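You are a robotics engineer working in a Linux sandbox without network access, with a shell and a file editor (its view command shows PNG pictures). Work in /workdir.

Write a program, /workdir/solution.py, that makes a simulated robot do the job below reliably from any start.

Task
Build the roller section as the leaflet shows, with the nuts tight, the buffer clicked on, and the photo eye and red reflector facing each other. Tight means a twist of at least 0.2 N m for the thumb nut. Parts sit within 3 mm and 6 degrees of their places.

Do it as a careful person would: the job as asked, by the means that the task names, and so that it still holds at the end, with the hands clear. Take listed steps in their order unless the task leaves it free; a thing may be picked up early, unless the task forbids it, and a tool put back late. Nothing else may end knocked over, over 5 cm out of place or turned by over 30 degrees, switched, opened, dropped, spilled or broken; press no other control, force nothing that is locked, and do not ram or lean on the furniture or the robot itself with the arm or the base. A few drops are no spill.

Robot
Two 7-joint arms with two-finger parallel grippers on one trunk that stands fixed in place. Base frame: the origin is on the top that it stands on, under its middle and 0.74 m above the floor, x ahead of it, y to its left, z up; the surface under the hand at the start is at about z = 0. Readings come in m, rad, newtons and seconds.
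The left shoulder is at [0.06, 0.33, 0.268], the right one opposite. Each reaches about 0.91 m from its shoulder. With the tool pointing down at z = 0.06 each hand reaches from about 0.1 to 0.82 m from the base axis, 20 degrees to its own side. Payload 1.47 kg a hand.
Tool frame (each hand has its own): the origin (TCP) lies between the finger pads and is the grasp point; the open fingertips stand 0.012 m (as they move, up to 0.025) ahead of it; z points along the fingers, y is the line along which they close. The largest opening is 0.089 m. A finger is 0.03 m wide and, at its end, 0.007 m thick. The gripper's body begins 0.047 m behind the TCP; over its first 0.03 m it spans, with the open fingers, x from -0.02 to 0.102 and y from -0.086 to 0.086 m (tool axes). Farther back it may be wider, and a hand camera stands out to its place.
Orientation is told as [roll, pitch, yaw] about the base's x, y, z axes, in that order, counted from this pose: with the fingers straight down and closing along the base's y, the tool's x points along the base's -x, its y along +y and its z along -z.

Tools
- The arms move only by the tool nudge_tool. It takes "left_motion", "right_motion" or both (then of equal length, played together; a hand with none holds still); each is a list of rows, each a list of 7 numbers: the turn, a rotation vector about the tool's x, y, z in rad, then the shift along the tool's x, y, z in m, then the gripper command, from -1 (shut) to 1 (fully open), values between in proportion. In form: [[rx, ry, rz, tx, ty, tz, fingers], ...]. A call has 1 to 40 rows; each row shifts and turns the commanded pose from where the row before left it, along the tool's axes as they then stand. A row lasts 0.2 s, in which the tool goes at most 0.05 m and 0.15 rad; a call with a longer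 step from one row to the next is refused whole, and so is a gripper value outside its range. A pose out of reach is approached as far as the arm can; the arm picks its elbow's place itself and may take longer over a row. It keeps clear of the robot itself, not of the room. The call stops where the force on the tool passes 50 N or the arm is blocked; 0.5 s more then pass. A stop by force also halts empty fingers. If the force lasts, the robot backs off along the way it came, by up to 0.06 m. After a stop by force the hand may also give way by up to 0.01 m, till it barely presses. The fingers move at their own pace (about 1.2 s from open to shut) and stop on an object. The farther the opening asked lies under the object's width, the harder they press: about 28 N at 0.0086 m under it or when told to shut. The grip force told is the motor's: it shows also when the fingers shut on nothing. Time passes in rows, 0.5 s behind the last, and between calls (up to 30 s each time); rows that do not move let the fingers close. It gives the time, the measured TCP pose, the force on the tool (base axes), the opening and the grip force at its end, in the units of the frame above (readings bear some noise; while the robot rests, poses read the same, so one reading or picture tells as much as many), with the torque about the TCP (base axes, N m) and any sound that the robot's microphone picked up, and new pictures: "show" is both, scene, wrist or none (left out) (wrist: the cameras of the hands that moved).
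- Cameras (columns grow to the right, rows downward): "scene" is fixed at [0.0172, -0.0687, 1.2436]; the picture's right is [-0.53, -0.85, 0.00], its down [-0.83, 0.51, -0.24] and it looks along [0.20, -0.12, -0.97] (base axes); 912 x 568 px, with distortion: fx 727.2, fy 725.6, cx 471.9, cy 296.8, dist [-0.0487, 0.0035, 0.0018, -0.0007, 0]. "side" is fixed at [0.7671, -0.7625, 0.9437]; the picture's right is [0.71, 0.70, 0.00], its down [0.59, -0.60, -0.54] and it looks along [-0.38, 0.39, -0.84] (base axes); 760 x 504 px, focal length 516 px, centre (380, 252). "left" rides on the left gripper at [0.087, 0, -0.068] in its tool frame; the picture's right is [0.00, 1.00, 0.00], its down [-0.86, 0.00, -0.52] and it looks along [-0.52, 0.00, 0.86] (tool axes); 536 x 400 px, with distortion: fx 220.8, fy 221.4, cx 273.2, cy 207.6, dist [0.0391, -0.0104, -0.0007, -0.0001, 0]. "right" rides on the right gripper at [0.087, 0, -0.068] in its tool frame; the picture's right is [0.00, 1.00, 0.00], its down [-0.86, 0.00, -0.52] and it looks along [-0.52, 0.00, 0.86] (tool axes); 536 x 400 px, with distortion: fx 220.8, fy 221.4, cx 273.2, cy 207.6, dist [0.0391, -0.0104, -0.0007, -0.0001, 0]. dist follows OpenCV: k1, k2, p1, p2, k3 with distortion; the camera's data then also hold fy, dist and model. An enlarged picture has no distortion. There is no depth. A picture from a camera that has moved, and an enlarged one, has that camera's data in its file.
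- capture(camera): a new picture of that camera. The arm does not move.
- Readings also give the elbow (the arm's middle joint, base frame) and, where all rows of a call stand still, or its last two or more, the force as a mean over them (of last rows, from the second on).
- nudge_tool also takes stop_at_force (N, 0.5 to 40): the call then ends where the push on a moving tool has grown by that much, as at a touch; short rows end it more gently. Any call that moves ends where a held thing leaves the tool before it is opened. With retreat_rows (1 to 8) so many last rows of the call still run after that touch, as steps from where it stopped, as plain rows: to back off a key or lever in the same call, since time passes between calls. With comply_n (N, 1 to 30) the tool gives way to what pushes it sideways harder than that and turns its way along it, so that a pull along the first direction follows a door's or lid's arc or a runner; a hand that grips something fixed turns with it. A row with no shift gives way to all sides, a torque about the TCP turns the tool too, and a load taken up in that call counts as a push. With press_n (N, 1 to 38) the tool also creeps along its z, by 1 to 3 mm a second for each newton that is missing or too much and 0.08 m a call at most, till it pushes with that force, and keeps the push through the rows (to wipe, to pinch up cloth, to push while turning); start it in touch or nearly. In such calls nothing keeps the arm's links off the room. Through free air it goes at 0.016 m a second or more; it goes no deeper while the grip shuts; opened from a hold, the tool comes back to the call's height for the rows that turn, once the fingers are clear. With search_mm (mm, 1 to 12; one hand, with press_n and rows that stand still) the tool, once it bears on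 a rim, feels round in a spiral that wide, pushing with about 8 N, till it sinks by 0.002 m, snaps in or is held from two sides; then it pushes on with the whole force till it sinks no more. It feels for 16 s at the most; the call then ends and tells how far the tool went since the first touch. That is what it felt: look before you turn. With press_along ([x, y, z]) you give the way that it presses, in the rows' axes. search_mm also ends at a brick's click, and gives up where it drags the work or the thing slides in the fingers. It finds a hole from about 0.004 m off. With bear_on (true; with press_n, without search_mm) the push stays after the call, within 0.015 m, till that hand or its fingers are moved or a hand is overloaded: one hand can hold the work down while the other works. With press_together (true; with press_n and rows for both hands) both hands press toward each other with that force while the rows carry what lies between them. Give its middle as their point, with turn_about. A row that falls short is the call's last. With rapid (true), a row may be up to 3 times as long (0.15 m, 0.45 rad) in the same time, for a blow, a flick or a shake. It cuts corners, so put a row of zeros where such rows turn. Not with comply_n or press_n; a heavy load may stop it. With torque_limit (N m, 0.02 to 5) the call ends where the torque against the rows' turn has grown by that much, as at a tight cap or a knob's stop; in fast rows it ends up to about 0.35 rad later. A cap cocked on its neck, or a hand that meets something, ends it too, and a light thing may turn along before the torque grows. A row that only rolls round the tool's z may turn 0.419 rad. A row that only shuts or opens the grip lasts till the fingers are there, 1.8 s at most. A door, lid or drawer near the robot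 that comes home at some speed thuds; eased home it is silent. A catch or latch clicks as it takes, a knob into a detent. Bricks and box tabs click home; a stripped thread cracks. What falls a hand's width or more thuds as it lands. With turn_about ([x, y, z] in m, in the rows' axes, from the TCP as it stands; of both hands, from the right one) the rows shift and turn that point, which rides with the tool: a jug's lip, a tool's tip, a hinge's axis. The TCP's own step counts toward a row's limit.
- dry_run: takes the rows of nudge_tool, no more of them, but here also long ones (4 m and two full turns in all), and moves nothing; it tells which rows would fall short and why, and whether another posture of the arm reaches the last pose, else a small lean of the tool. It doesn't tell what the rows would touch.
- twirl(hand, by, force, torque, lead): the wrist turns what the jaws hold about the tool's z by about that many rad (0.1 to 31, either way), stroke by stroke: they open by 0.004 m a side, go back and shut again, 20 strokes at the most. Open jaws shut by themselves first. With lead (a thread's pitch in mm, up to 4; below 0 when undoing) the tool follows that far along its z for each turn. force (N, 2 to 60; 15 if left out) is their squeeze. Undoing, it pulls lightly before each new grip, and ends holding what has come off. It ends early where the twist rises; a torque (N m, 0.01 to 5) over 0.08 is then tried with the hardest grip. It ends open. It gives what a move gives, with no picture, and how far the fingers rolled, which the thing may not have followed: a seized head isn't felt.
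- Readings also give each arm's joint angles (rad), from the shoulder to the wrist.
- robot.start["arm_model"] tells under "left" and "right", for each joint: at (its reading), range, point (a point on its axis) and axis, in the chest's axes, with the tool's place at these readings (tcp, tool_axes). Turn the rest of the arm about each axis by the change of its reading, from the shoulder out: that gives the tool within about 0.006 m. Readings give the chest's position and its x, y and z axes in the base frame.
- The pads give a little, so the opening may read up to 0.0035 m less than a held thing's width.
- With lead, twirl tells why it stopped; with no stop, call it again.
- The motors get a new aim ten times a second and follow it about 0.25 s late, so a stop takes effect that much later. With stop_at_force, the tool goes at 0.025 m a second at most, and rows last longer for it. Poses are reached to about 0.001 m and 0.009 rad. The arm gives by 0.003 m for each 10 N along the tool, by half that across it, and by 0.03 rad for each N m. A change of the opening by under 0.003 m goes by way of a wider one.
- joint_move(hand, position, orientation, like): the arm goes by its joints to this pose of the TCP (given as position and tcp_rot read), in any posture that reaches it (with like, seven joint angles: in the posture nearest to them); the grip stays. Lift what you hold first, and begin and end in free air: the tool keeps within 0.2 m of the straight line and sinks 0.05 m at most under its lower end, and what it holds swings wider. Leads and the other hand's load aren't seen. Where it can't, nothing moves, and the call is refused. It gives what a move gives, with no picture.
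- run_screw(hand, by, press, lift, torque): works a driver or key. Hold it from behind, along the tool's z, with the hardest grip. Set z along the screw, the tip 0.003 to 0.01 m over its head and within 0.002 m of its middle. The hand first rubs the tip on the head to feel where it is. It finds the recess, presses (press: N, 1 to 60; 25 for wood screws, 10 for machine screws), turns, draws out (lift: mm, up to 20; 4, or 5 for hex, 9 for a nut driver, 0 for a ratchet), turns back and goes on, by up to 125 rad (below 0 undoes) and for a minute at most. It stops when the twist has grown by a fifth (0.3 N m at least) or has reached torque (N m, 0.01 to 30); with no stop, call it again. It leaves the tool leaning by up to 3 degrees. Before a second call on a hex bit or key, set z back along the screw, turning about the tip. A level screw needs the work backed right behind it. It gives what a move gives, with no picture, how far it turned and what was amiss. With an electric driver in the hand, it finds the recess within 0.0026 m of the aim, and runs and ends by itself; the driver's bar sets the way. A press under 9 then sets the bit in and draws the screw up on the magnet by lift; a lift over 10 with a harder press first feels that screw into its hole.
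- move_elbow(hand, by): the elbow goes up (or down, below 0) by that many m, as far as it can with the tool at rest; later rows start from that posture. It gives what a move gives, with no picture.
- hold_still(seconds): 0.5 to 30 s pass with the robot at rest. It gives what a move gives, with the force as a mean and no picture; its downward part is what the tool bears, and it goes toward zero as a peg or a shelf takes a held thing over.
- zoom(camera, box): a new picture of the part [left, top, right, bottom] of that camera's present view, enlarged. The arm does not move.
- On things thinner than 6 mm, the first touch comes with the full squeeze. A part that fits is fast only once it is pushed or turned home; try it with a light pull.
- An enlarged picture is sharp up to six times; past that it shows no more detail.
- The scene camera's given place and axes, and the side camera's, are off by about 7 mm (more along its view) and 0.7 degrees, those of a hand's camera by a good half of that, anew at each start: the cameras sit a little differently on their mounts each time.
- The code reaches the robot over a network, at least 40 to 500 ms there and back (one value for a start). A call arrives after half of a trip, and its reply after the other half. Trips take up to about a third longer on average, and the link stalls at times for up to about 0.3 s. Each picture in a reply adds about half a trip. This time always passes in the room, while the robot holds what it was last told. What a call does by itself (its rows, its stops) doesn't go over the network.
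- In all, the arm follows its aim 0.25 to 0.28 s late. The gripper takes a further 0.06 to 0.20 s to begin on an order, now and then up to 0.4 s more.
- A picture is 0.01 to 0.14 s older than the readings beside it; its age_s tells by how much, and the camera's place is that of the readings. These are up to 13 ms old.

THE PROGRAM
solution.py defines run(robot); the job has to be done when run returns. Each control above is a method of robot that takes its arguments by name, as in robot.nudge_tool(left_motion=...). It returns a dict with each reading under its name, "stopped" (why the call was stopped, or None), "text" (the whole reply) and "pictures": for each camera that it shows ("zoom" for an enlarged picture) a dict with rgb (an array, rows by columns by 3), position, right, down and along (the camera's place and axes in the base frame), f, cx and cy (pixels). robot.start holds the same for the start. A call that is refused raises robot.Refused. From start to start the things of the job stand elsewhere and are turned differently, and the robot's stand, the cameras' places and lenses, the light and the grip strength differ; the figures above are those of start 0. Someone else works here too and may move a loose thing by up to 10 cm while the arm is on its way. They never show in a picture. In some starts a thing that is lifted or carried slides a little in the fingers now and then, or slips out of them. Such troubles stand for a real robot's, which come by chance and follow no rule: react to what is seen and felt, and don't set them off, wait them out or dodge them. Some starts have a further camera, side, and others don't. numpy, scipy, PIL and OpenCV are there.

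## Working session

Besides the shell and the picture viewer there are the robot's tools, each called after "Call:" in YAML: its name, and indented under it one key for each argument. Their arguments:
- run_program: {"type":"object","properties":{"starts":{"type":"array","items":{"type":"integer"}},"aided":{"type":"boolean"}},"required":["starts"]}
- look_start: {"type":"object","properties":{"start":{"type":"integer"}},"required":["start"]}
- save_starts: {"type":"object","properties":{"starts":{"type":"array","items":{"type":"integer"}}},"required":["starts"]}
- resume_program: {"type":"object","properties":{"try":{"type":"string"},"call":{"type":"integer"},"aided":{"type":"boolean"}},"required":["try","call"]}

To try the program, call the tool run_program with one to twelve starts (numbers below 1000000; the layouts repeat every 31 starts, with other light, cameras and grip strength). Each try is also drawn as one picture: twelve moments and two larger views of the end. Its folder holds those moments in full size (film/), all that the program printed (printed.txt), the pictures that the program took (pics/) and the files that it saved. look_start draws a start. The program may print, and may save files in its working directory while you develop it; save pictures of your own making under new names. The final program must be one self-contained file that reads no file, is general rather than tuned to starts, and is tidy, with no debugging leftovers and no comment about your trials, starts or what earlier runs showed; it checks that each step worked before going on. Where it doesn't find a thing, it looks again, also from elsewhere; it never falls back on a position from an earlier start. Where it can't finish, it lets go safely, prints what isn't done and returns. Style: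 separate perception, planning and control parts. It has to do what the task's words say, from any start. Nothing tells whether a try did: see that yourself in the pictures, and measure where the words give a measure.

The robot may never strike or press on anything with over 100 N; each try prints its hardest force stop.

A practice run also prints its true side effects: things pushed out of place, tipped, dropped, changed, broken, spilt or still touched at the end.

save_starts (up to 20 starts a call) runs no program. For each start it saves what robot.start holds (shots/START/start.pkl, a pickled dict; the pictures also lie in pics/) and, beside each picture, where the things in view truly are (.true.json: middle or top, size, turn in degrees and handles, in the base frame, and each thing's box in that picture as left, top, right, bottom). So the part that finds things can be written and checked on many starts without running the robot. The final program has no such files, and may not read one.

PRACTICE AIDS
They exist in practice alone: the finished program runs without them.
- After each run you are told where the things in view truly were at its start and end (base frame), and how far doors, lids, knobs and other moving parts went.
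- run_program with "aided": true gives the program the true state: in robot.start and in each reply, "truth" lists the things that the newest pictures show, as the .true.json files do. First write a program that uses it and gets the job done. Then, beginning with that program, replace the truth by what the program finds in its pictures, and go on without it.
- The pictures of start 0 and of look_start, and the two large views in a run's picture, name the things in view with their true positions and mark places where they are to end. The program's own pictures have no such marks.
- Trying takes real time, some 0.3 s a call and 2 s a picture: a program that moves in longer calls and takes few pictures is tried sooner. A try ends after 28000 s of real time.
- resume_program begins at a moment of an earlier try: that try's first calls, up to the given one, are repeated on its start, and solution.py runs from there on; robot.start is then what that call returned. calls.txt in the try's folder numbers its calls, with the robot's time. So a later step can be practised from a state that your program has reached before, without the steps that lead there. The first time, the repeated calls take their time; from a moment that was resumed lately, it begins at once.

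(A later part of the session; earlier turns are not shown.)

```bash
cd /workdir && ls && wc -l src/* && cat src/00_header.py src/10_geometry.py src/20_kit.py src/25_robot.py
```

```text
dev_fit0.py
dev_gt.py
dev_load.py
dev_truth.py
dev_util.py
pics
py
runs
shots
solution.py
src
start0
   17 src/00_header.py
  170 src/10_geometry.py
  123 src/20_kit.py
   49 src/25_robot.py
  233 src/30_camera.py
  238 src/32_find.py
   68 src/explore2.py
   36 src/explore_base.py
  934 total
"""Builds the roller section of the leaflet with two arms.

The file has five parts: geometry, the kit (what the leaflet shows), perception, planning and control.
Lengths are in metres and angles in radians; a pose is a 4 x 4 matrix in the robot's base frame.
"""
import itertools
from dataclasses import dataclass, field
from functools import cached_property, lru_cache

import cv2
import numpy as np
from scipy.spatial import ConvexHull
from scipy.spatial.transform import Rotation

HANDS = ("left", "right")
MM = 0.001


# ======================================================================================================================
# Geometry
# ======================================================================================================================

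def pose_of(position=(0.0, 0.0, 0.0), rotation=None):
    pose = np.eye(4)
    pose[:3, 3] = position
    if rotation is not None:
        pose[:3, :3] = rotation
    return pose


def shift(x=0.0, y=0.0, z=0.0):
    return pose_of((x, y, z))


def turn(x=0.0, y=0.0, z=0.0):
    """The pose that turns by this rotation vector."""
    return pose_of(rotation=cv2.Rodrigues(np.array([x, y, z], float))[0])


def flat_pose(x, y, yaw, z=0.0):
    return shift(x, y, z) @ turn(z=yaw)


def twist(values):
    """The pose for three shifts and a rotation vector."""
    return shift(*values[:3]) @ turn(*values[3:6])


def inverse(pose):
    return pose_of(-pose[:3, :3].T @ pose[:3, 3], pose[:3, :3].T)


def moved(pose, points):
    return np.asarray(points) @ pose[:3, :3].T + pose[:3, 3]


def rotation_vector(pose):
    return Rotation.from_matrix(pose[:3, :3]).as_rotvec()


def gap(a, b):
    """Distance and angle between two poses."""
    return float(np.linalg.norm(a[:3, 3] - b[:3, 3])), float(np.linalg.norm(rotation_vector(inverse(a) @ b)))


def yaw_of(pose):
    return float(np.arctan2(pose[1, 0], pose[0, 0]))


def wrapped(angle, period=2 * np.pi):
    return (angle + period / 2) % period - period / 2


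def unit(vectors):
    return vectors / np.maximum(np.linalg.norm(vectors, axis=-1, keepdims=True), 1e-12)


def spaced(a, b, step):
    """Evenly spaced points between a and b, without the ends."""
    count = max(1, round(np.linalg.norm(b - a) / step))
    return a + (np.arange(count)[:, None] + 0.5) / count * (b - a)


class Solid:
    """A convex body. Its tint names the colour it shows; a body that is not drawn gives no edges to look for."""

    def __init__(self, points, tint=None, drawn=True):
        self.points, self.tint, self.drawn = np.asarray(points, float), tint, drawn
        self.hull = ConvexHull(self.points)
        self.planes = self.hull.equations[np.unique(self.hull.equations.round(6), axis=0, return_index=True)[1]]

    def placed(self, pose):
        return Solid(moved(pose, self.points), self.tint, self.drawn)

    def edges(self):
        """Each edge's two ends and the normals of the two faces that meet there."""
        hull = self.hull
        for face, neighbours in enumerate(hull.neighbors):
            for corner, other in enumerate(neighbours):
                first, second = hull.equations[face, :3], hull.equations[other, :3]
                if other > face and first @ second < 0.9999:
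                    a, b = self.points[np.delete(hull.simplices[face], corner)]
                    yield a, b, first, second

    def distance(self, points):
        """A lower bound of the points' distance, below zero inside."""
        return (points @ self.planes[:, :3].T + self.planes[:, 3]).max(axis=-1)

    def hides(self, points, eye, margin):
        """Which points lie behind this body, grown by the margin, as seen from the eye."""
        at_point = points @ self.planes[:, :3].T + self.planes[:, 3] - margin
        rate = self.planes[:, :3] @ eye + self.planes[:, 3] - margin - at_point
        crossing = -at_point / np.where(np.abs(rate) < 1e-12, 1e-12, rate)
        enter = np.where(rate < 0, crossing, 0.0).max(axis=1)
        leave = np.where(rate >= 0, crossing, 1.0).min(axis=1)
        return np.maximum(enter, 0.0) < np.minimum(leave, 1.0)


def box(xs, ys, zs, tint=None, drawn=True):
    """A box from three ranges in millimetres; a single number is a width about zero."""
    ranges = [(-r / 2, r / 2) if np.isscalar(r) else r for r in (xs, ys, zs)]
    return Solid(np.array(list(itertools.product(*ranges))) * MM, tint, drawn)


def ring(x, y, z, radius, sides=24, phase=0.0):
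    """The corners of a level polygon, from millimetres."""
    angles = phase + np.arange(sides) * 2 * np.pi / sides
    return np.column_stack([x + radius * np.cos(angles), y + radius * np.sin(angles), np.full(sides, z)]) * MM


def lathe(x, y, profile, tint=None, sides=24, phase=0.0, drawn=True):
    """An upright convex body from (height, radius) pairs in millimetres."""
    return Solid(np.vstack([ring(x, y, z, radius, sides, phase) for z, radius in profile]), tint, drawn)


class Shape:
    """A rigid thing made of solids and flat outlines, sampled along its edges and over its faces."""

    def __init__(self, solids, outlines=(), step=2 * MM):
        self.solids = list(solids)
        self.corners = np.vstack([solid.points for solid in self.solids])
        self.low, self.high = self.corners.min(axis=0), self.corners.max(axis=0)
        self.middle, self.radius = (self.low + self.high) / 2, np.linalg.norm(self.high - self.low) / 2
        self._sample_edges(outlines, step)
        self._sample_faces(step)

    def _sample_edges(self, outlines, step):
        lines = [edge for solid in self.solids if solid.drawn for edge in solid.edges()]
        for corners, normal in outlines:
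            lines += [(a, b, normal, normal) for a, b in zip(corners, np.roll(corners, -1, axis=0))]
        rows = [np.concatenate([point, unit(b - a), first, second])
                for a, b, first, second in lines for point in spaced(a, b, step)]
        rows = np.array(rows).reshape(-1, 12)
        points, _, first, second = np.split(rows, 4, axis=1)
        outside = self.distance(points + 0.1 * MM * (first + second)) > 0
        across = 0.1 * MM * (first - second)
        seam = outside & (np.minimum(self.distance(points + across), self.distance(points - across)) < -0.01 * MM)
        buried = self.distance(points) < -0.1 * MM
        self.edge_points, self.tangents, self.first, self.second = np.split(rows[~seam & ~buried], 4, axis=1)
        bend = (self.first * self.second).sum(axis=1)
        self.sharp = (bend < 0.6) | (bend > 0.9999)

    def _sample_faces(self, step):
        random = np.random.default_rng(0)
        points, normals, tints = [], [], []
        for solid in self.solids:
            triangles = solid.points[solid.hull.simplices]
            areas = np.linalg.norm(np.cross(triangles[:, 1] - triangles[:, 0], triangles[:, 2] - triangles[:, 0]), axis=1)
            count = int(np.clip(areas.sum() / (2 * step) ** 2, 12, 600))
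            chosen = random.choice(len(areas), count, p=areas / areas.sum())
            points.append(np.einsum("nk,nkd->nd", random.dirichlet([1, 1, 1], count), triangles[chosen]))
            normals.append(solid.hull.equations[chosen, :3])
            tints += [solid.tint or ""] * count
        self.face_points, self.face_normals, self.face_tints = np.vstack(points), np.vstack(normals), np.array(tints)

    def distance(self, points):
        return np.min([solid.distance(points) for solid in self.solids], axis=0)

    def hides(self, points, eye, margin):
        sight = points - eye
        along = np.clip((sight @ (self.middle - eye)) / (sight * sight).sum(axis=1), 0.0, 1.0)
        near = np.linalg.norm(eye + along[:, None] * sight - self.middle, axis=1) < self.radius + abs(margin)
        hidden = np.zeros(len(points), bool)
        if near.any():
            hidden[near] = np.any([solid.hides(points[near], eye, margin) for solid in self.solids], axis=0)
        return hidden


# ======================================================================================================================
# The kit: shapes in millimetres, and the places that the leaflet gives them
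# ======================================================================================================================

UP = np.array([0.0, 0.0, 1.0])
PLATE_TOP, STUD_TOP, PIN_TOP, POST_TOP = 10, 77, 41, 91
RAIL_MIDDLE, RAIL_SIDE, HOLE_REACH = -16.5, 70, 145
SLOTS = tuple(46 * (k - 2.5) for k in range(6))
STUDS = tuple((RAIL_MIDDLE + end * HOLE_REACH, side * RAIL_SIDE) for end in (-1, 1) for side in (1, -1))
POST_AT, POST_SIDE, PIN_AT, PIN_SIDE = 29.5, 98, 166.5, 25
ARROW = np.array([(-137, -99.5), (-47, -99.5), (-47, -107), (-17, -96.5), (-47, -86), (-47, -93.5), (-137, -93.5)]) * MM
SQUARE = dict(sides=4, phase=np.pi / 4)


def holes(places, radius, half_height, **polygon):
    """The mouths of upright through holes."""
    return [(ring(x, 0, side * half_height, radius, **polygon), side * UP) for x in places for side in (1, -1)]


def lying(solid):
    """An upright body laid along x."""
    return solid.placed(turn(y=np.pi / 2))


def plate_shape():
    solids = [box(362.4, 223.4, (0, PLATE_TOP), "plain"), box((-137, -25), (-99, -94), (PLATE_TOP, 10.2), "red", False)]
    solids += [lathe(x, y, [(PLATE_TOP, 3), (STUD_TOP - 1, 3), (STUD_TOP, 2)], sides=16) for x, y in STUDS]
    for side in (1, -1):
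        solids.append(lathe(PIN_AT, side * PIN_SIDE, [(PLATE_TOP, 3), (PIN_TOP - 5, 3), (PIN_TOP, 1.5)], sides=16))
        solids.append(lathe(POST_AT, side * POST_SIDE, [(PLATE_TOP, 5.66), (POST_TOP - 5, 5.66), (POST_TOP, 2.8)], **SQUARE))
    return Shape(solids, [(np.array([(x, y, 10.3 * MM) for x, y in ARROW]), UP)], step=4 * MM)


def rail_shape():
    solids = [box(316, 16, (-18, 5), "black")]
    walls = [(-158, 0)] + [(x + side * 4.5, side) for x in SLOTS for side in (-1, 1)] + [(158, 0)]
    for ends in zip(walls[::2], walls[1::2]):
        corners = [(x + side * chamfer, y, z) for x, side in ends for z, chamfer in ((5, 0), (14, 0), (18, 2.6))
                   for y in (-8, 8)]
        solids.append(Solid(np.array(corners) * MM, "black"))
    return Shape(solids, holes((-HOLE_REACH, HOLE_REACH), 4, 18, sides=12), step=3 * MM)


def roller_shape(tint):
    return Shape([lying(lathe(0, 0, [(-60, 16), (60, 16)], tint, sides=32)),
                  lying(lathe(0, 0, [(-76, 4), (76, 4)], sides=12))], step=3 * MM)


def rack_shape():
    solids = [box(290, (y - 6, y + 6), (0, 6), "wood") for y in (-40, 40)]
    solids += [box((x - 4, x + 4), 68, (0, 6), "wood") for x in (-139, 139)]
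    solids += [box((46.4 * k - 6, 46.4 * k + 6), (y - 6, y + 6), (6, 18), "wood") for k in range(-3, 4) for y in (-40, 40)]
    return Shape(solids, step=4 * MM)


BOARD = shift(z=3 * MM) @ turn(y=np.radians(-60))


def leaflet_shape():
    """The board leans back along x from its lower edge, over a flat foot."""
    return Shape([box((0, 300), 420, (-3, 0), "plain").placed(BOARD), box((0, 200), 420, (0, 3), drawn=False)], step=6 * MM)


def spins(count):
    return [turn(z=2 * np.pi * k / count) for k in range(count)]


FLIP = turn(x=np.pi)
ON_SIDE, ON_END = [turn(x=np.pi / 2)], [turn(y=np.pi / 2)]


@dataclass(frozen=True, eq=False)
class Kind:
    """A sort of thing.

    spin: how many turns about its upright axis look alike; flips: whether it is the same upside down;
    fallen: how else it can lie; grips: (yaw of the fingers, width, height of the fingertips) when it is upright.
    """
    name: str
    count: int
    shape: Shape
    tint: str
    spin: int = 2
    flips: bool = False
    fallen: tuple = ()
    grips: tuple = ()
    enough: float = 0.6

    @property
    def symmetries(self):
        return [flip @ spin for flip in ([np.eye(4), FLIP] if self.flips else [np.eye(4)]) for spin in spins(self.spin)]


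def grips(count, width, tips):
    return tuple((2 * np.pi * k / count, width * MM, tips * MM) for k in range(count))


PLATE = Kind("bed plate", 1, plate_shape(), "plain", spin=1, enough=0.3)
LEAFLET = Kind("leaflet", 1, leaflet_shape(), "plain", spin=1, enough=0.2)
RACK = Kind("roller rack", 1, rack_shape(), "wood", enough=0.3)
RAIL = Kind("side rail", 2, rail_shape(), "black", fallen=(*ON_SIDE, FLIP), grips=grips(2, 16, -11))
BAR = Kind("guide bar", 2, Shape([box(316, 16, 18, "yellow")], holes((-HOLE_REACH, HOLE_REACH), 4, 9, sides=12), 3 * MM),
           "yellow", flips=True, fallen=(*ON_SIDE,), grips=grips(2, 16, -1.5))
STEEL_ROLLER = Kind("steel roller", 4, roller_shape("steel"), "steel", grips=grips(2, 32, -6))
RED_ROLLER = Kind("red roller", 2, roller_shape("red"), "red", grips=grips(2, 32, -6))
NUT = Kind("thumb nut", 4, Shape([lathe(0, 0, [(-6, 13.7), (6, 13.7)], "gold")], holes((0,), 3.3, 6, sides=12), 1.5 * MM),
           "gold", spin=24, flips=True, fallen=(*ON_SIDE,), grips=grips(24, 27, -4))
STOP = Kind("end stop", 1, Shape([box(84, 14, 62, "blue")], holes((-PIN_SIDE, PIN_SIDE), 4, 31, sides=12)),
            "blue", flips=True, fallen=(*ON_SIDE, *ON_END), grips=grips(2, 14, 1))
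BUFFER = Kind("buffer", 1, Shape([box(72, 24.4, (3, 10), "black"), box(72, (7.2, 12.2), (-10, 3), "black"),
                                  box(72, (-12.2, -7.2), (-10, 3), "black")], step=1.5 * MM),
              "black", fallen=(*ON_SIDE, *ON_END, FLIP), grips=grips(2, 24.4, -6))
SLEEVE = Kind("post sleeve", 2, Shape([box(19.6, 19.6, 56, "grey")], holes((0,), 6.5, 28, **SQUARE), 1.5 * MM),
              "grey", spin=4, flips=True, fallen=(*ON_SIDE,), grips=grips(4, 20, 0))
EYE = Kind("photo eye", 1, Shape([box((-9.6, 16.2), 21.8, 22, "orange"), lying(lathe(0, 0, [(16.2, 8), (24.4, 8)], "black"))],
                                 holes((0,), 6.5, 11, **SQUARE), 1.5 * MM),
           "orange", spin=1, flips=True, fallen=(*ON_SIDE, *ON_END, turn(y=-np.pi / 2)), grips=grips(2, 22, -8))
REFLECTOR = Kind("reflector", 1, Shape([box((-9.6, 16), 29.8, 22, "white"), box((16, 18.4), 26, 18, "red")],
                                       holes((0,), 6.5, 11, **SQUARE), 1.5 * MM),
                 "white", spin=1, flips=True, fallen=(*ON_SIDE, *ON_END, turn(y=-np.pi / 2)), grips=grips(2, 30, -8))
PARTS = (RAIL, BAR, RED_ROLLER, STEEL_ROLLER, STOP, BUFFER, EYE, REFLECTOR, SLEEVE, NUT)

# ======================================================================================================================
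# The robot's body
# ======================================================================================================================

WIDEST = 88.9 * MM
FINGERS_DOWN = np.diag([-1.0, 1.0, -1.0, 1.0])
SHOULDERS = {"left": np.array([0.06, 0.33, 0.268]), "right": np.array([0.06, -0.33, 0.268])}
OUTWARD = {"left": 1, "right": -1}
CAMERA_MOUNT = shift(0.087, 0.0, -0.0675) @ turn(y=-0.5434) @ turn(z=np.pi / 2)


def other(hand):
    return HANDS[1 - HANDS.index(hand)]


def tip_reach(opening):
    """How far the fingertips stand ahead of the TCP."""
    return np.sqrt(0.055 ** 2 - (opening / 2 - 0.009) ** 2) - 0.030


@lru_cache(maxsize=None)
def hand_boxes(opening_mm):
    """The hand as ranges along the tool's axes in millimetres: the fingers' ends first, then the rest."""
    half, tip = opening_mm / 2, tip_reach(opening_mm * MM) / MM
    sides = [((-15, 15), (half, half + 7.5), (tip - 14, tip)), ((-15, 15), (half, half + 13.5), (tip - 38, tip - 14)),
             ((-15, 15), (half, half + 24), (tip - 52, tip - 38)), ((-18, 18), (half, 32 + 0.6 * half + 18), (-50, tip - 52))]
    mirrored = [box for x, (y0, y1), z in sides for box in ((x, (y0, y1), z), (x, (-y1, -y0), z))]
    return (*mirrored, ((-27, 27), (-60 - 0.6 * half, 60 + 0.6 * half), (-85, -47)), ((-40, 40), (-54, 54), (-170, -85)),
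            ((-58, -34), (-15, 15), (-120, -80)), ((20, 113), (-20, 20), (-104, -62)), ((-46, 46), (-46, 46), (-300, -170)))


@lru_cache(maxsize=None)
def finger_shape(opening_mm):
    """The parts of the hand that its own camera sees."""
    return Shape([box(*ranges) for ranges in hand_boxes(opening_mm)[:9]], step=0.05)


def stand_shape():
    solids = [lathe(0, 0, [(0, 53), (48, 53)], sides=12), lathe(0, 0, [(48, 30), (80, 30)], sides=8),
              box((-110, 76), 60, (78, 100)), lathe(-7, 0, [(100, 20), (700, 20)], sides=8)]
    for x, y, _ in np.array(list(SHOULDERS.values())) / MM:
        solids += [lathe(x, y, [(0, 66), (16, 66)], sides=12), lathe(x, y, [(16, 53), (330, 53)], sides=12)]
    return Shape(solids, step=6 * MM)


STAND = stand_shape()
SHOULDER_SWEEP = Shape([lathe(x / MM, y / MM, [(170, 115), (620, 115)], sides=12) for x, y, _ in SHOULDERS.values()], step=0.01)
```

```bash
cd /workdir && cat src/30_camera.py src/32_find.py
```

```text
# ======================================================================================================================
# Perception: pictures, and how well a shape in a pose explains them
# ======================================================================================================================

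BEIGE = np.array([1.03, 1.0, 0.81])
LIKELY, SURE = 0.35, 0.55


def band(values, low, high, soft):
    return np.clip(np.minimum(values - low, high - values) / soft + 0.5, 0.0, 1.0)


TINTS = {
    "plain": lambda hue, sat, val: band(sat, -1, 0.155, 0.04),
    "steel": lambda hue, sat, val: np.maximum(band(sat, -1, 0.17, 0.04), band(val, 0, 0.55, 0.2) * band(sat, -1, 0.45, 0.1)),
    "grey": lambda hue, sat, val: band(sat, -1, 0.175, 0.04) * band(val, 0.22, 0.9, 0.12),
    "white": lambda hue, sat, val: band(sat, -1, 0.16, 0.04) * band(val, 0.6, 9, 0.2),
    "black": lambda hue, sat, val: band(val, -1, 0.55, 0.12) * band(sat, -1, 0.5, 0.1),
    "red": lambda hue, sat, val: band((hue + 60) % 360, 40, 75, 5) * band(sat, 0.4, 2, 0.15),
    "orange": lambda hue, sat, val: band(hue, 15, 35, 5) * band(sat, 0.48, 2, 0.12),
    "wood": lambda hue, sat, val: band(hue, 24, 43, 5) * band(sat, 0.3, 0.6, 0.06),
    "gold": lambda hue, sat, val: band(hue, 36, 72, 5) * band(sat + 0.25 * np.clip(val - 1, 0, 1), 0.48, 2, 0.1),
    "yellow": lambda hue, sat, val: band(hue, 46, 68, 5) * band(sat, 0.42, 2, 0.1),
    "blue": lambda hue, sat, val: band(hue, 190, 245, 15) * band(sat, 0.22, 2, 0.1),
    "table": lambda hue, sat, val: band(hue, 42, 60, 5) * band(sat, 0.165, 0.29, 0.03),
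}


@dataclass(eq=False)
class Camera:
    """A hand's camera: where it sits on the tool, how its picture is shifted, and how it renders the table's colour."""
    mount: np.ndarray = field(default_factory=CAMERA_MOUNT.copy)
    skew: np.ndarray = field(default_factory=lambda: np.zeros(2))
    table_colour: np.ndarray = field(default_factory=BEIGE.copy)


@dataclass(eq=False)
class Thing:
    kind: Kind
    pose: np.ndarray
    score: float = 1.0


class View:
    """An enlarged picture from a hand's camera, with the tool's pose and opening at that moment."""

    def __init__(self, picture, camera, tool, opening):
        self.rgb, self.camera, self.tool = picture["rgb"], camera, tool
        self.focal, self.centre = picture["f"], np.array([picture["cx"], picture["cy"]]) - 0.5
        self.fingers = finger_shape(2 * round(opening / MM / 2))
        self.size = np.array(self.rgb.shape[1::-1])
        self._tints, self._grain = {}, (None, None)

    @property
    def pose(self):
        return self.tool @ self.camera.mount

    @property
    def eye(self):
        return self.pose[:3, 3]

    def project(self, points):
        local = moved(inverse(self.pose), points)
        return (local[..., :2] / np.maximum(local[..., 2:], 1e-3) + self.camera.skew) * self.focal + self.centre

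    def frames(self, pixels, border=3):
        return ((pixels > border) & (pixels < self.size - 1 - border)).all(axis=-1)

    def pixel_size(self, point):
        return max(moved(inverse(self.pose), point)[2], 0.05) / self.focal

    def sees(self, points, blockers=()):
        """Which points are in the picture and not behind the fingers, the robot's stand or the given things."""
        seen = self.frames(self.project(points))
        for shape, pose in [(self.fingers, self.tool), (STAND, np.eye(4))] + [(t.kind.shape, t.pose) for t in blockers]:
            if seen.any():
                back = inverse(pose)
                seen[seen] = ~shape.hides(moved(back, points[seen]), moved(back, self.eye), 0.0)
        return seen

    @cached_property
    def light(self):
        return cv2.GaussianBlur(((np.arange(256, dtype=np.float32) / 255) ** 2.2)[self.rgb], (0, 0), 0.6)

    @cached_property
    def directions(self):
        picture = cv2.GaussianBlur(np.log(self.rgb + np.float32(25)), (0, 0), 0.8)
        dx, dy = (cv2.Sobel(picture, cv2.CV_32F, *order, scale=1 / 8) for order in ((1, 0), (0, 1)))
        doubled = np.dstack([(dx * dx - dy * dy).mean(axis=2), 2 * (dx * dy).mean(axis=2)])
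        return doubled / (np.linalg.norm(doubled, axis=2, keepdims=True) + 0.02 ** 2)

    def grain(self, blur):
        """The edges as a field of doubled directions, so that a blurred copy still tells an edge's direction."""
        if self._grain[0] != blur:
            self._grain = blur, cv2.GaussianBlur(self.directions, (0, 0), max(0.8, 0.6 * blur))
        return self._grain[1]

    @cached_property
    def colours(self):
        """Hue in degrees, saturation, and brightness against the table's, with the camera's cast taken out."""
        balanced = cv2.GaussianBlur(self.rgb.astype(np.float32), (0, 0), 1.0) + 1
        balanced *= (BEIGE / self.camera.table_colour).astype(np.float32)
        hue, saturation, value = cv2.split(cv2.cvtColor(balanced, cv2.COLOR_RGB2HSV))
        table = value[(np.abs(hue - 50) < 20) & (np.abs(saturation - 0.21) < 0.05)]
        return hue, saturation, value / np.clip(np.percentile(table, 65) if table.size > 5000 else 150, 90, 230)

    def tint(self, name):
        """How much each pixel looks like this colour, from 0 to 1."""
        if name not in self._tints:
            self._tints[name] = TINTS[name](*self.colours).astype(np.float32)
        return self._tints[name]


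def sample(image, pixels, border=cv2.BORDER_REPLICATE):
    pixels = np.asarray(pixels, np.float32)
    return cv2.remap(image, pixels.reshape(len(pixels), -1, 2), None, cv2.INTER_LINEAR, borderMode=border).reshape(
        pixels.shape[:-1] + image.shape[2:])


def balance(camera, views):
    """Takes the most common pale yellowish colour in front of the robot as the table's."""
    spots = np.array(list(itertools.product(np.arange(0.1, 0.55, 0.01), np.arange(-0.45, 0.45, 0.01), [0.0])))
    colours = np.vstack([sample(cv2.blur(view.rgb, (5, 5)), pixels[view.frames(pixels)]) for view in views
                         for pixels in [view.project(spots)] if view.frames(pixels).any()]) + 1.0
    ratios = np.log(colours / colours[:, 1:2])
    ratios = ratios[(colours[:, 1] > 70) & (np.abs(ratios - np.log(BEIGE)).max(axis=1) < 0.25)]
    mode = np.array([np.median(ratios[:, 0]), 0.0, np.percentile(ratios[:, 2], 30)])
    for width in (0.06, 0.04, 0.03, 0.03):
        mode = np.average(ratios, axis=0, weights=np.exp(-0.5 * ((ratios - mode) ** 2).sum(axis=1) / width ** 2) + 1e-12)
    camera.table_colour = np.exp(mode)


class Outline:
    """The edge points of a shape that one view should show, and where the picture has edges near them."""

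    def __init__(self, view, shape, pose, blockers, most):
        self.view = view
        eye = moved(inverse(pose), view.eye)
        sight = eye - shape.edge_points
        first, second = (shape.first * sight).sum(axis=1) > 0, (shape.second * sight).sum(axis=1) > 0
        chosen = np.flatnonzero((first ^ second) | (first & second & shape.sharp))
        chosen = chosen[::max(1, len(chosen) // most)]
        chosen = chosen[~shape.hides(shape.edge_points[chosen], eye, -0.2 * MM)]
        weights = np.where((first ^ second)[chosen], 1.0, 0.5)
        seen = view.sees(moved(pose, shape.edge_points[chosen]), blockers)
        self.share = weights[seen].sum() / max(weights.sum(), 1.0)
        self.points, self.tangents = shape.edge_points[chosen[seen]], shape.tangents[chosen[seen]]
        self.weights = weights[seen]

    def project(self, pose):
        pixels = self.view.project(moved(pose, self.points))
        along = unit(self.view.project(moved(pose, self.points + 0.5 * MM * self.tangents)) - pixels)
        return pixels, along[:, ::-1] * (-1, 1)

    def match(self, pose, reach):
        """Looks across each edge, within this distance, for the nearest clear step in the picture."""
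        pixels, self.normals = self.project(pose)
        self.pixel = self.view.pixel_size(moved(pose, self.points.mean(axis=0)))
        self.reach = float(np.clip(reach / self.pixel, 2.0, 16.0))
        offsets = np.arange(-np.ceil(self.reach) - 1.5, np.ceil(self.reach) + 1.6, 0.5)
        line = pixels[:, None] + offsets[:, None] * self.normals[:, None]
        sideways = (self.normals[:, ::-1] * (1, -1))[:, None]
        profile = sum(sample(self.view.light, line + side * sideways) for side in (-1.2, 0, 1.2)) / 3
        step = np.sqrt(((profile[:, 4:] - profile[:, :-4]) ** 2).mean(axis=2))
        contrast = step / ((profile[:, 4:] + profile[:, :-4]).mean(axis=2) / 2 + 0.02)
        offsets = offsets[2:-2]
        peaks = (step[:, 1:-1] >= step[:, :-2]) & (step[:, 1:-1] > step[:, 2:])
        clear = peaks * (contrast ** 2 / (contrast ** 2 + 0.12 ** 2))[:, 1:-1]
        best = (clear * np.exp(-(offsets[1:-1] / self.reach) ** 2)).argmax(axis=1)
        rows = np.arange(len(pixels))
        before, at, after = (step[rows, best + k] for k in range(3))
        found = offsets[best + 1] + np.clip(0.25 * (before - after) / np.minimum(before - 2 * at + after, -1e-9), -0.5, 0.5)
        self.targets, self.clear = (pixels * self.normals).sum(axis=1) + found, clear[rows, best]

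    def equations(self, pose):
        """The misses in pixels, their weights, and their slopes along shifts of the points in the camera's frame."""
        local = moved(inverse(self.view.pose) @ pose, self.points)
        misses = (self.view.project(moved(pose, self.points)) * self.normals).sum(axis=1) - self.targets
        depth = np.maximum(local[:, 2:], 1e-3)
        slopes = np.column_stack([self.normals, -(self.normals * local[:, :2] / depth).sum(axis=1)]) * self.view.focal / depth
        noise = max(0.5, 0.3 * MM / self.pixel, self.reach / 4)
        weights = self.weights * self.clear / (noise ** 2 + misses ** 2) / max(1.0, len(misses) / 40) ** 0.5
        return misses, weights, slopes, local

    def pose_slopes(self, pose, slopes, axes):
        """The slopes along the thing's shifts and turns about these axes through its origin."""
        slopes = slopes @ self.view.pose[:3, :3].T @ axes
        return np.column_stack([slopes, np.cross(self.points @ pose[:3, :3].T @ axes, slopes)])

    def support(self, pose):
        """The share of the outline that lies on edges of the picture."""
        self.match(pose, 1.2 * MM)
        misses = self.equations(pose)[0]
        near = np.exp(-0.5 * (misses / max(0.9, 0.6 * MM / self.pixel)) ** 2)
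        return float(np.average(self.clear * near, weights=self.weights))


def outlines(shape, pose, views, blockers, most=3, points=260):
    """The outlines in those views that show the most of the shape."""
    corners = moved(pose, shape.face_points[::max(1, len(shape.face_points) // 40)])
    framed = sorted(views, key=lambda view: -view.frames(view.project(corners)).mean())
    found = [Outline(view, shape, pose, blockers, points) for view in framed[:most] if view.frames(view.project(corners)).any()]
    return [outline for outline in found if len(outline.points) >= 10 and outline.share > 0.08]


def nudged(pose, values, axes):
    return pose_of(pose[:3, 3] + axes @ values[:3], turn(*axes @ values[3:])[:3, :3] @ pose[:3, :3])


def resting(distance=10 * MM, angle=0.3):
    """How freely a thing that stands on something level may differ from a guess: three shifts and three turns."""
    return np.array([distance, distance, 1e-6, 1e-6, 1e-6, angle])


def fit(shape, guess, views, blockers=(), freedom=resting(), axes=np.eye(3), reaches=(4, 2.5, 1.5, 1)):
    """The pose near the guess in which the shape's edges best meet the pictures', and its outlines there."""
    values, pose, lines = np.zeros(6), guess, []
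    for index, reach in enumerate(reaches):
        if index % 2 == 0:
            lines = outlines(shape, pose, views, blockers)
        for line in lines:
            line.match(pose, reach * MM)
        for _ in range(2):
            matrix, vector = np.eye(6), -values / freedom
            for line in lines:
                misses, weights, slopes, _ = line.equations(pose)
                slopes = line.pose_slopes(pose, slopes, axes) * freedom
                matrix, vector = matrix + slopes.T @ (slopes * weights[:, None]), vector - slopes.T @ (weights * misses)
            values = values + np.linalg.solve(matrix, vector) * freedom
            pose = nudged(guess, values, axes)
    return pose, lines


def snap(shape, guess, views, blockers, distance, angle, keep=1):
    """The best poses on a grid of level shifts and turns round the guess, by how well edges run along the outline."""
    step = max(1.2 * MM, distance / 7)
    steps = np.arange(-np.ceil(distance / step), np.ceil(distance / step) + 1) * step
    shifts = np.array(list(itertools.product(steps, steps, [0.0])))
    arm = np.linalg.norm((shape.corners @ guess[:3, :3].T)[:, :2], axis=1).max()
    angles = np.linspace(-angle, angle, 2 * int(np.ceil(angle * arm / (2 * step))) + 1)
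    best, lines, drawn_at = [], [], np.inf
    for yaw in angles:
        pose = nudged(guess, np.array([0, 0, 0, 0, 0, yaw]), np.eye(3))
        if abs(yaw - drawn_at) > 0.3:
            lines, drawn_at = outlines(shape, pose, views, blockers, 2, 90), yaw
        total = np.zeros(len(shifts))
        for line in lines:
            across, down = line.project(pose)[1].T
            grain = sample(line.view.grain(round(step / line.view.pixel_size(pose[:3, 3]))),
                           line.view.project(moved(pose, line.points) + shifts[:, None]), cv2.BORDER_CONSTANT)
            total += (grain[..., 0] * (across ** 2 - down ** 2) + grain[..., 1] * 2 * across * down) @ line.weights
        best.append((total.max() / max(sum(line.weights.sum() for line in lines), 1.0), shift(*shifts[total.argmax()]) @ pose))
    values = [-np.inf] + [value for value, _ in best] + [-np.inf]
    peaks = [entry for k, entry in enumerate(best) if values[k] < entry[0] >= values[k + 2]]
    return [pose for _, pose in sorted(peaks, key=lambda entry: -entry[0])[:keep]]


def colour_support(shape, pose, views, blockers):
    """How well the faces that the views show have their colours."""
    found = {}
    for view in views:
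        eye = moved(inverse(pose), view.eye)
        chosen = np.flatnonzero(((unit(eye - shape.face_points) * shape.face_normals).sum(axis=1) > 0.25) & (shape.face_tints != ""))
        chosen = chosen[::max(1, len(chosen) // 200)]
        chosen = chosen[~shape.hides(shape.face_points[chosen], eye, -0.2 * MM)]
        chosen = chosen[view.sees(moved(pose, shape.face_points[chosen]), blockers)]
        for tint in set(shape.face_tints[chosen]):
            points = moved(pose, shape.face_points[chosen[shape.face_tints[chosen] == tint]])
            found.setdefault(tint, []).extend(sample(view.tint(tint), view.project(points)))
    if not found:
        return 0.0
    return float(np.average([np.mean(values) for values in found.values()], weights=[len(v) ** 0.5 for v in found.values()]))


def judged(kind, pose, lines, blockers):
    """The thing in this pose, scored from 0 to 1 by its edges, its colours and how much of it is seen."""
    if not lines:
        return Thing(kind, pose, 0.0)
    supports = np.array([line.support(pose) for line in lines])
    shares = np.array([line.share for line in lines])
    edges = np.average(supports, weights=shares * supports ** 2 + 1e-9)
    colours = colour_support(kind.shape, pose, [line.view for line in lines], blockers)
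    return Thing(kind, pose, float(edges * min(1.0, colours / 0.75) * min(1.0, shares.sum() / kind.enough)))


def refined(kind, guess, views, blockers, distance=6 * MM, angle=0.06, keep=1):
    """The best of the resting poses round a guess."""
    fits = [fit(kind.shape, pose, views, blockers, reaches=(2.5, 1.5, 1))
            for pose in snap(kind.shape, guess, views, blockers, distance, angle, keep)]
    return max((judged(kind, pose, lines, blockers) for pose, lines in fits), key=lambda thing: thing.score)


class Map:
    """A grid on a level plane, onto which pictures are thrown."""

    def __init__(self, low, high, cell=3 * MM):
        self.low, self.cell = np.array(low), cell
        self.size = tuple(int(n) for n in (np.array(high) - low) / cell)

    def evidence(self, views, masks, tint, height):
        """From -1 where the views don't show the colour to 1 where they do; 0 where they show nothing."""
        total, weight = np.zeros(self.size[::-1], np.float32), np.full(self.size[::-1], 0.05, np.float32)
        plane = np.array([[self.cell, 0, self.low[0]], [0, self.cell, self.low[1]], [0, 0, height], [0, 0, 1]])
        for view, mask in zip(views, masks):
            lens = np.column_stack([np.eye(3)[:, :2] * view.focal, [*(view.centre + view.camera.skew * view.focal), 1]])
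            warp = dict(M=lens @ inverse(view.pose)[:3] @ plane, dsize=self.size, flags=cv2.INTER_LINEAR | cv2.WARP_INVERSE_MAP)
            total += cv2.warpPerspective((2 * view.tint(tint) - 1) * mask, **warp)
            weight += cv2.warpPerspective(mask, **warp)
        return total / weight

    def stencil(self, polygons, yaw):
        """Positive over the turned polygons and negative just round them."""
        half = int(max(np.linalg.norm(polygon, axis=1).max() for polygon in polygons) / self.cell) + 5
        inside = np.zeros((2 * half + 1, 2 * half + 1), np.uint8)
        for polygon in polygons:
            corners = (polygon @ turn(z=yaw)[:2, :2].T / self.cell + half) * 16
            cv2.fillConvexPoly(inside, cv2.convexHull(corners.astype(np.int32)), 1, shift=4)
        around = cv2.dilate(inside, np.ones((7, 7), np.uint8)) - cv2.dilate(inside, np.ones((3, 3), np.uint8))
        return (inside / inside.sum() - around / around.sum()).astype(np.float32) / 2

    def matches(self, evidence, polygons, period):
        """Yields places and turns at which the polygons fit the evidence, the best first."""
        arm = max(np.linalg.norm(polygon, axis=1).max() for polygon in polygons)
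        yaws = np.linspace(0, period, int(np.ceil(period * arm / (2 * self.cell))), endpoint=False)
        best, best_yaw = np.zeros_like(evidence), np.zeros_like(evidence)
        for yaw in yaws:
            response = cv2.filter2D(evidence, -1, self.stencil(polygons, yaw), borderType=cv2.BORDER_CONSTANT)
            best_yaw[response > best] = yaw
            best = np.maximum(best, response)
        while best.max() > 0.18:
            row, column = np.unravel_index(best.argmax(), best.shape)
            cv2.circle(best, (int(column), int(row)), int(np.clip(0.25 * arm, 0.012, 0.02) / self.cell), 0.0, -1)
            yield flat_pose(*(self.low + self.cell * np.array([column, row])), best_yaw[row, column])


WHOLE_TABLE = Map((-0.12, -0.95), (0.9, 0.95))


def unexplained(view, things):
    """1 where a picture shows neither the robot nor one of these things."""
    mask = np.ones(view.size[::-1], np.float32)
    for shape, pose in [(view.fingers, view.tool), (STAND, np.eye(4))] + [(t.kind.shape, t.pose) for t in things]:
        for solid in shape.solids:
            corners = moved(pose, solid.points)
            if (moved(inverse(view.pose), corners)[:, 2] > 0.01).any():
                cv2.fillConvexPoly(mask, cv2.convexHull(np.clip(view.project(corners), -2e4, 2e4).astype(np.int32)), 0.0)
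    return mask


def laid(kind, attitude, level=0.0):
    """The pose of a part that rests in this attitude on a level above the origin."""
    return shift(z=level - moved(attitude, kind.shape.corners)[:, 2].min()) @ attitude


def find_parts(kind, views, known, count, area=WHOLE_TABLE, attitudes=(np.eye(4),), level=0.0):
    """Up to this many parts of a kind that are not among the known things, the surest first."""
    masks = [unexplained(view, [t for t in known if t.kind is not RACK]) for view in views]
    found = []
    for attitude in attitudes:
        rest = laid(kind, attitude, level)
        tinted = [moved(rest, solid.points) for solid in kind.shape.solids if solid.tint == kind.tint]
        low, high = np.percentile(np.vstack(tinted)[:, 2], [0, 100])
        evidence = np.minimum(*(area.evidence(views, masks, kind.tint, low + share * (high - low)) for share in (0.3, 0.8)))
        period = 2 * np.pi / (kind.spin if attitude[2, 2] > 0.9 else 1)
        slender = kind.shape.radius > 0.035
        sure = []
        for seed in itertools.islice(area.matches(evidence, [points[:, :2] for points in tinted], period), 2 * count + 4):
            if any(overlap(Thing(kind, seed @ rest), thing) for thing in sure):
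                continue
            thing = refined(kind, seed @ rest, views, known + sure, 9 * MM, *((0.12 if slender else period / 2), 1 if slender else 4))
            if thing.score > LIKELY and not any(overlap(thing, t) for t in known if t.kind not in (RACK, PLATE)):
                found.append(thing)
                sure += [thing] if thing.score > SURE else []
            if len(sure) >= count:
                break
    chosen = []
    for thing in sorted(found, key=lambda thing: -thing.score):
        if not any(overlap(thing, better) for better in chosen):
            chosen.append(thing)
    return chosen[:count]


def overlap(first, second):
    """Whether two things would take up the same room."""
    if np.linalg.norm(first.pose[:3, 3] - second.pose[:3, 3]) > 2 * (first.kind.shape.radius + second.kind.shape.radius):
        return False
    shape = first.kind.shape
    inner = moved(inverse(second.pose) @ first.pose, shape.face_points - 2.5 * MM * shape.face_normals)
    return bool((second.kind.shape.distance(inner) < 0).mean() > 0.04)


def find_plate(views):
    """The plate, found by its red arrow and then by its outline in the view that shows it best."""
    area = Map(WHOLE_TABLE.low, (0.9, 0.95), 2 * MM)
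    evidence = area.evidence(views, [unexplained(view, []) for view in views], "red", PLATE_TOP * MM)
    middle = ARROW.mean(axis=0)
    seeds = area.matches(evidence, [(ARROW[[0, 1, 5, 6]] - middle), (ARROW[2:5] - middle)], 2 * np.pi)
    best = Thing(PLATE, np.eye(4), 0.0)
    for seed in itertools.islice(seeds, 6):
        for guess in (seed @ shift(*-middle), seed @ turn(z=np.pi) @ shift(*-middle)):
            for line in outlines(PLATE.shape, guess, views, [], 2):
                if line.share > 0.2:
                    best = max(best, refined(PLATE, guess, [line.view], [], 25 * MM, 0.1), key=lambda thing: thing.score)
        if best.score > SURE:
            break
    return best if best.score > LIKELY else None


def find_leaflet(views, plate):
    """The leaflet's board: paper inside its lower and side edges, and table just outside them."""
    rim = [(along, side * 0.21, 0.0, -side) for along in np.linspace(0.01, 0.2, 8) for side in (1, -1)]
    rim = np.array(rim + [(0.0, across, 1.0, 0.0) for across in np.linspace(-0.19, 0.19, 12)])
    inner, outer = (moved(BOARD, np.column_stack([rim[:, :2] + way * 0.012 * rim[:, 2:], 0 * rim[:, 0]])) for way in (1, -1))
    places = np.array(list(itertools.product(np.arange(0.3, 0.85, 0.01), np.arange(-0.6, 0.6, 0.01), [0.0])))
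    papers = [(1 - 2 * view.tint("table")) * unexplained(view, [plate]) for view in views]
    candidates = []
    for yaw in np.arange(-0.4, 0.41, 0.05):
        total = np.zeros(len(places))
        for view, paper in zip(views, papers):
            near = view.frames(view.project(places), -400)
            if near.any():
                within, without = (sample(paper, view.project(moved(turn(z=yaw), points) + places[near, None]), cv2.BORDER_CONSTANT)
                                   for points in (inner, outer))
                total[near] += ((within - without) * np.abs(within * without)).sum(axis=1)
        candidates.append((total.max(), flat_pose(*places[total.argmax(), :2], yaw)))
    guesses = sorted(candidates, key=lambda entry: -entry[0])[:2]
    best = max((refined(LEAFLET, guess, views, [plate], 14 * MM, 0.04) for _, guess in guesses), key=lambda thing: thing.score)
    return best if best.score > LIKELY else None


def calibrate(things, views, loose=False):
    """Adjusts the cameras' mounts and the resting things' poses together, so that all views agree.

    With loose, the mounts may be far off, and each view first finds the things for itself."""
    cameras = list(dict.fromkeys(view.camera for view in views))
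    first_thing = 8 * len(cameras)
    freedom = np.concatenate([[5 * MM] * 3 + [0.008] * 3 + [0.006] * 2] * len(cameras) + [resting(20 * MM)] * len(things))
    values = np.zeros(len(freedom))
    for camera, own in zip(cameras, values[:first_thing].reshape(-1, 8)):
        error = inverse(CAMERA_MOUNT) @ camera.mount
        own[:] = [*error[:3, 3], *rotation_vector(error), *camera.skew]
    for round_index, reach in enumerate((3, 2.5, 1.5, 1)):
        lines = []
        for index, thing in enumerate(things):
            shape, others = thing.kind.shape, [t for t in things if t is not thing]
            for line in outlines(shape, thing.pose, views, others, len(views)):
                pose = thing.pose
                if loose and round_index == 0:
                    pose = snap(shape, pose, [line.view], others, 20 * MM, 0.04)[0]
                    pose = fit(shape, pose, [line.view], others, np.array([0.01, 0.01, 0.006, 0.01, 0.01, 0.02]))[0]
                    if line.share < 0.25 or line.support(pose) < 0.5:
                        continue
                line.match(pose, reach * MM)
                lines.append((index, line))
        for _ in range(6 if round_index == 0 else 2):
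            matrix, vector = np.eye(len(values)), -values / freedom
            for index, line in lines:
                misses, weights, slopes, local = line.equations(things[index].pose)
                columns = np.r_[8 * cameras.index(line.view.camera) + np.arange(8), first_thing + 6 * index + np.arange(6)]
                slopes = np.column_stack([-slopes, -np.cross(local, slopes), line.normals * line.view.focal,
                                          line.pose_slopes(things[index].pose, slopes, np.eye(3))]) * freedom[columns]
                matrix[np.ix_(columns, columns)] += slopes.T @ (slopes * weights[:, None])
                vector[columns] -= slopes.T @ (weights * misses)
            step = np.linalg.solve(matrix, vector) * freedom
            values[:first_thing] += step[:first_thing]
            for camera, own in zip(cameras, values[:first_thing].reshape(-1, 8)):
                camera.mount, camera.skew = CAMERA_MOUNT @ twist(own), own[6:].copy()
            for thing, own in zip(things, step[first_thing:].reshape(-1, 6)):
                thing.pose = nudged(thing.pose, own, np.eye(3))
```

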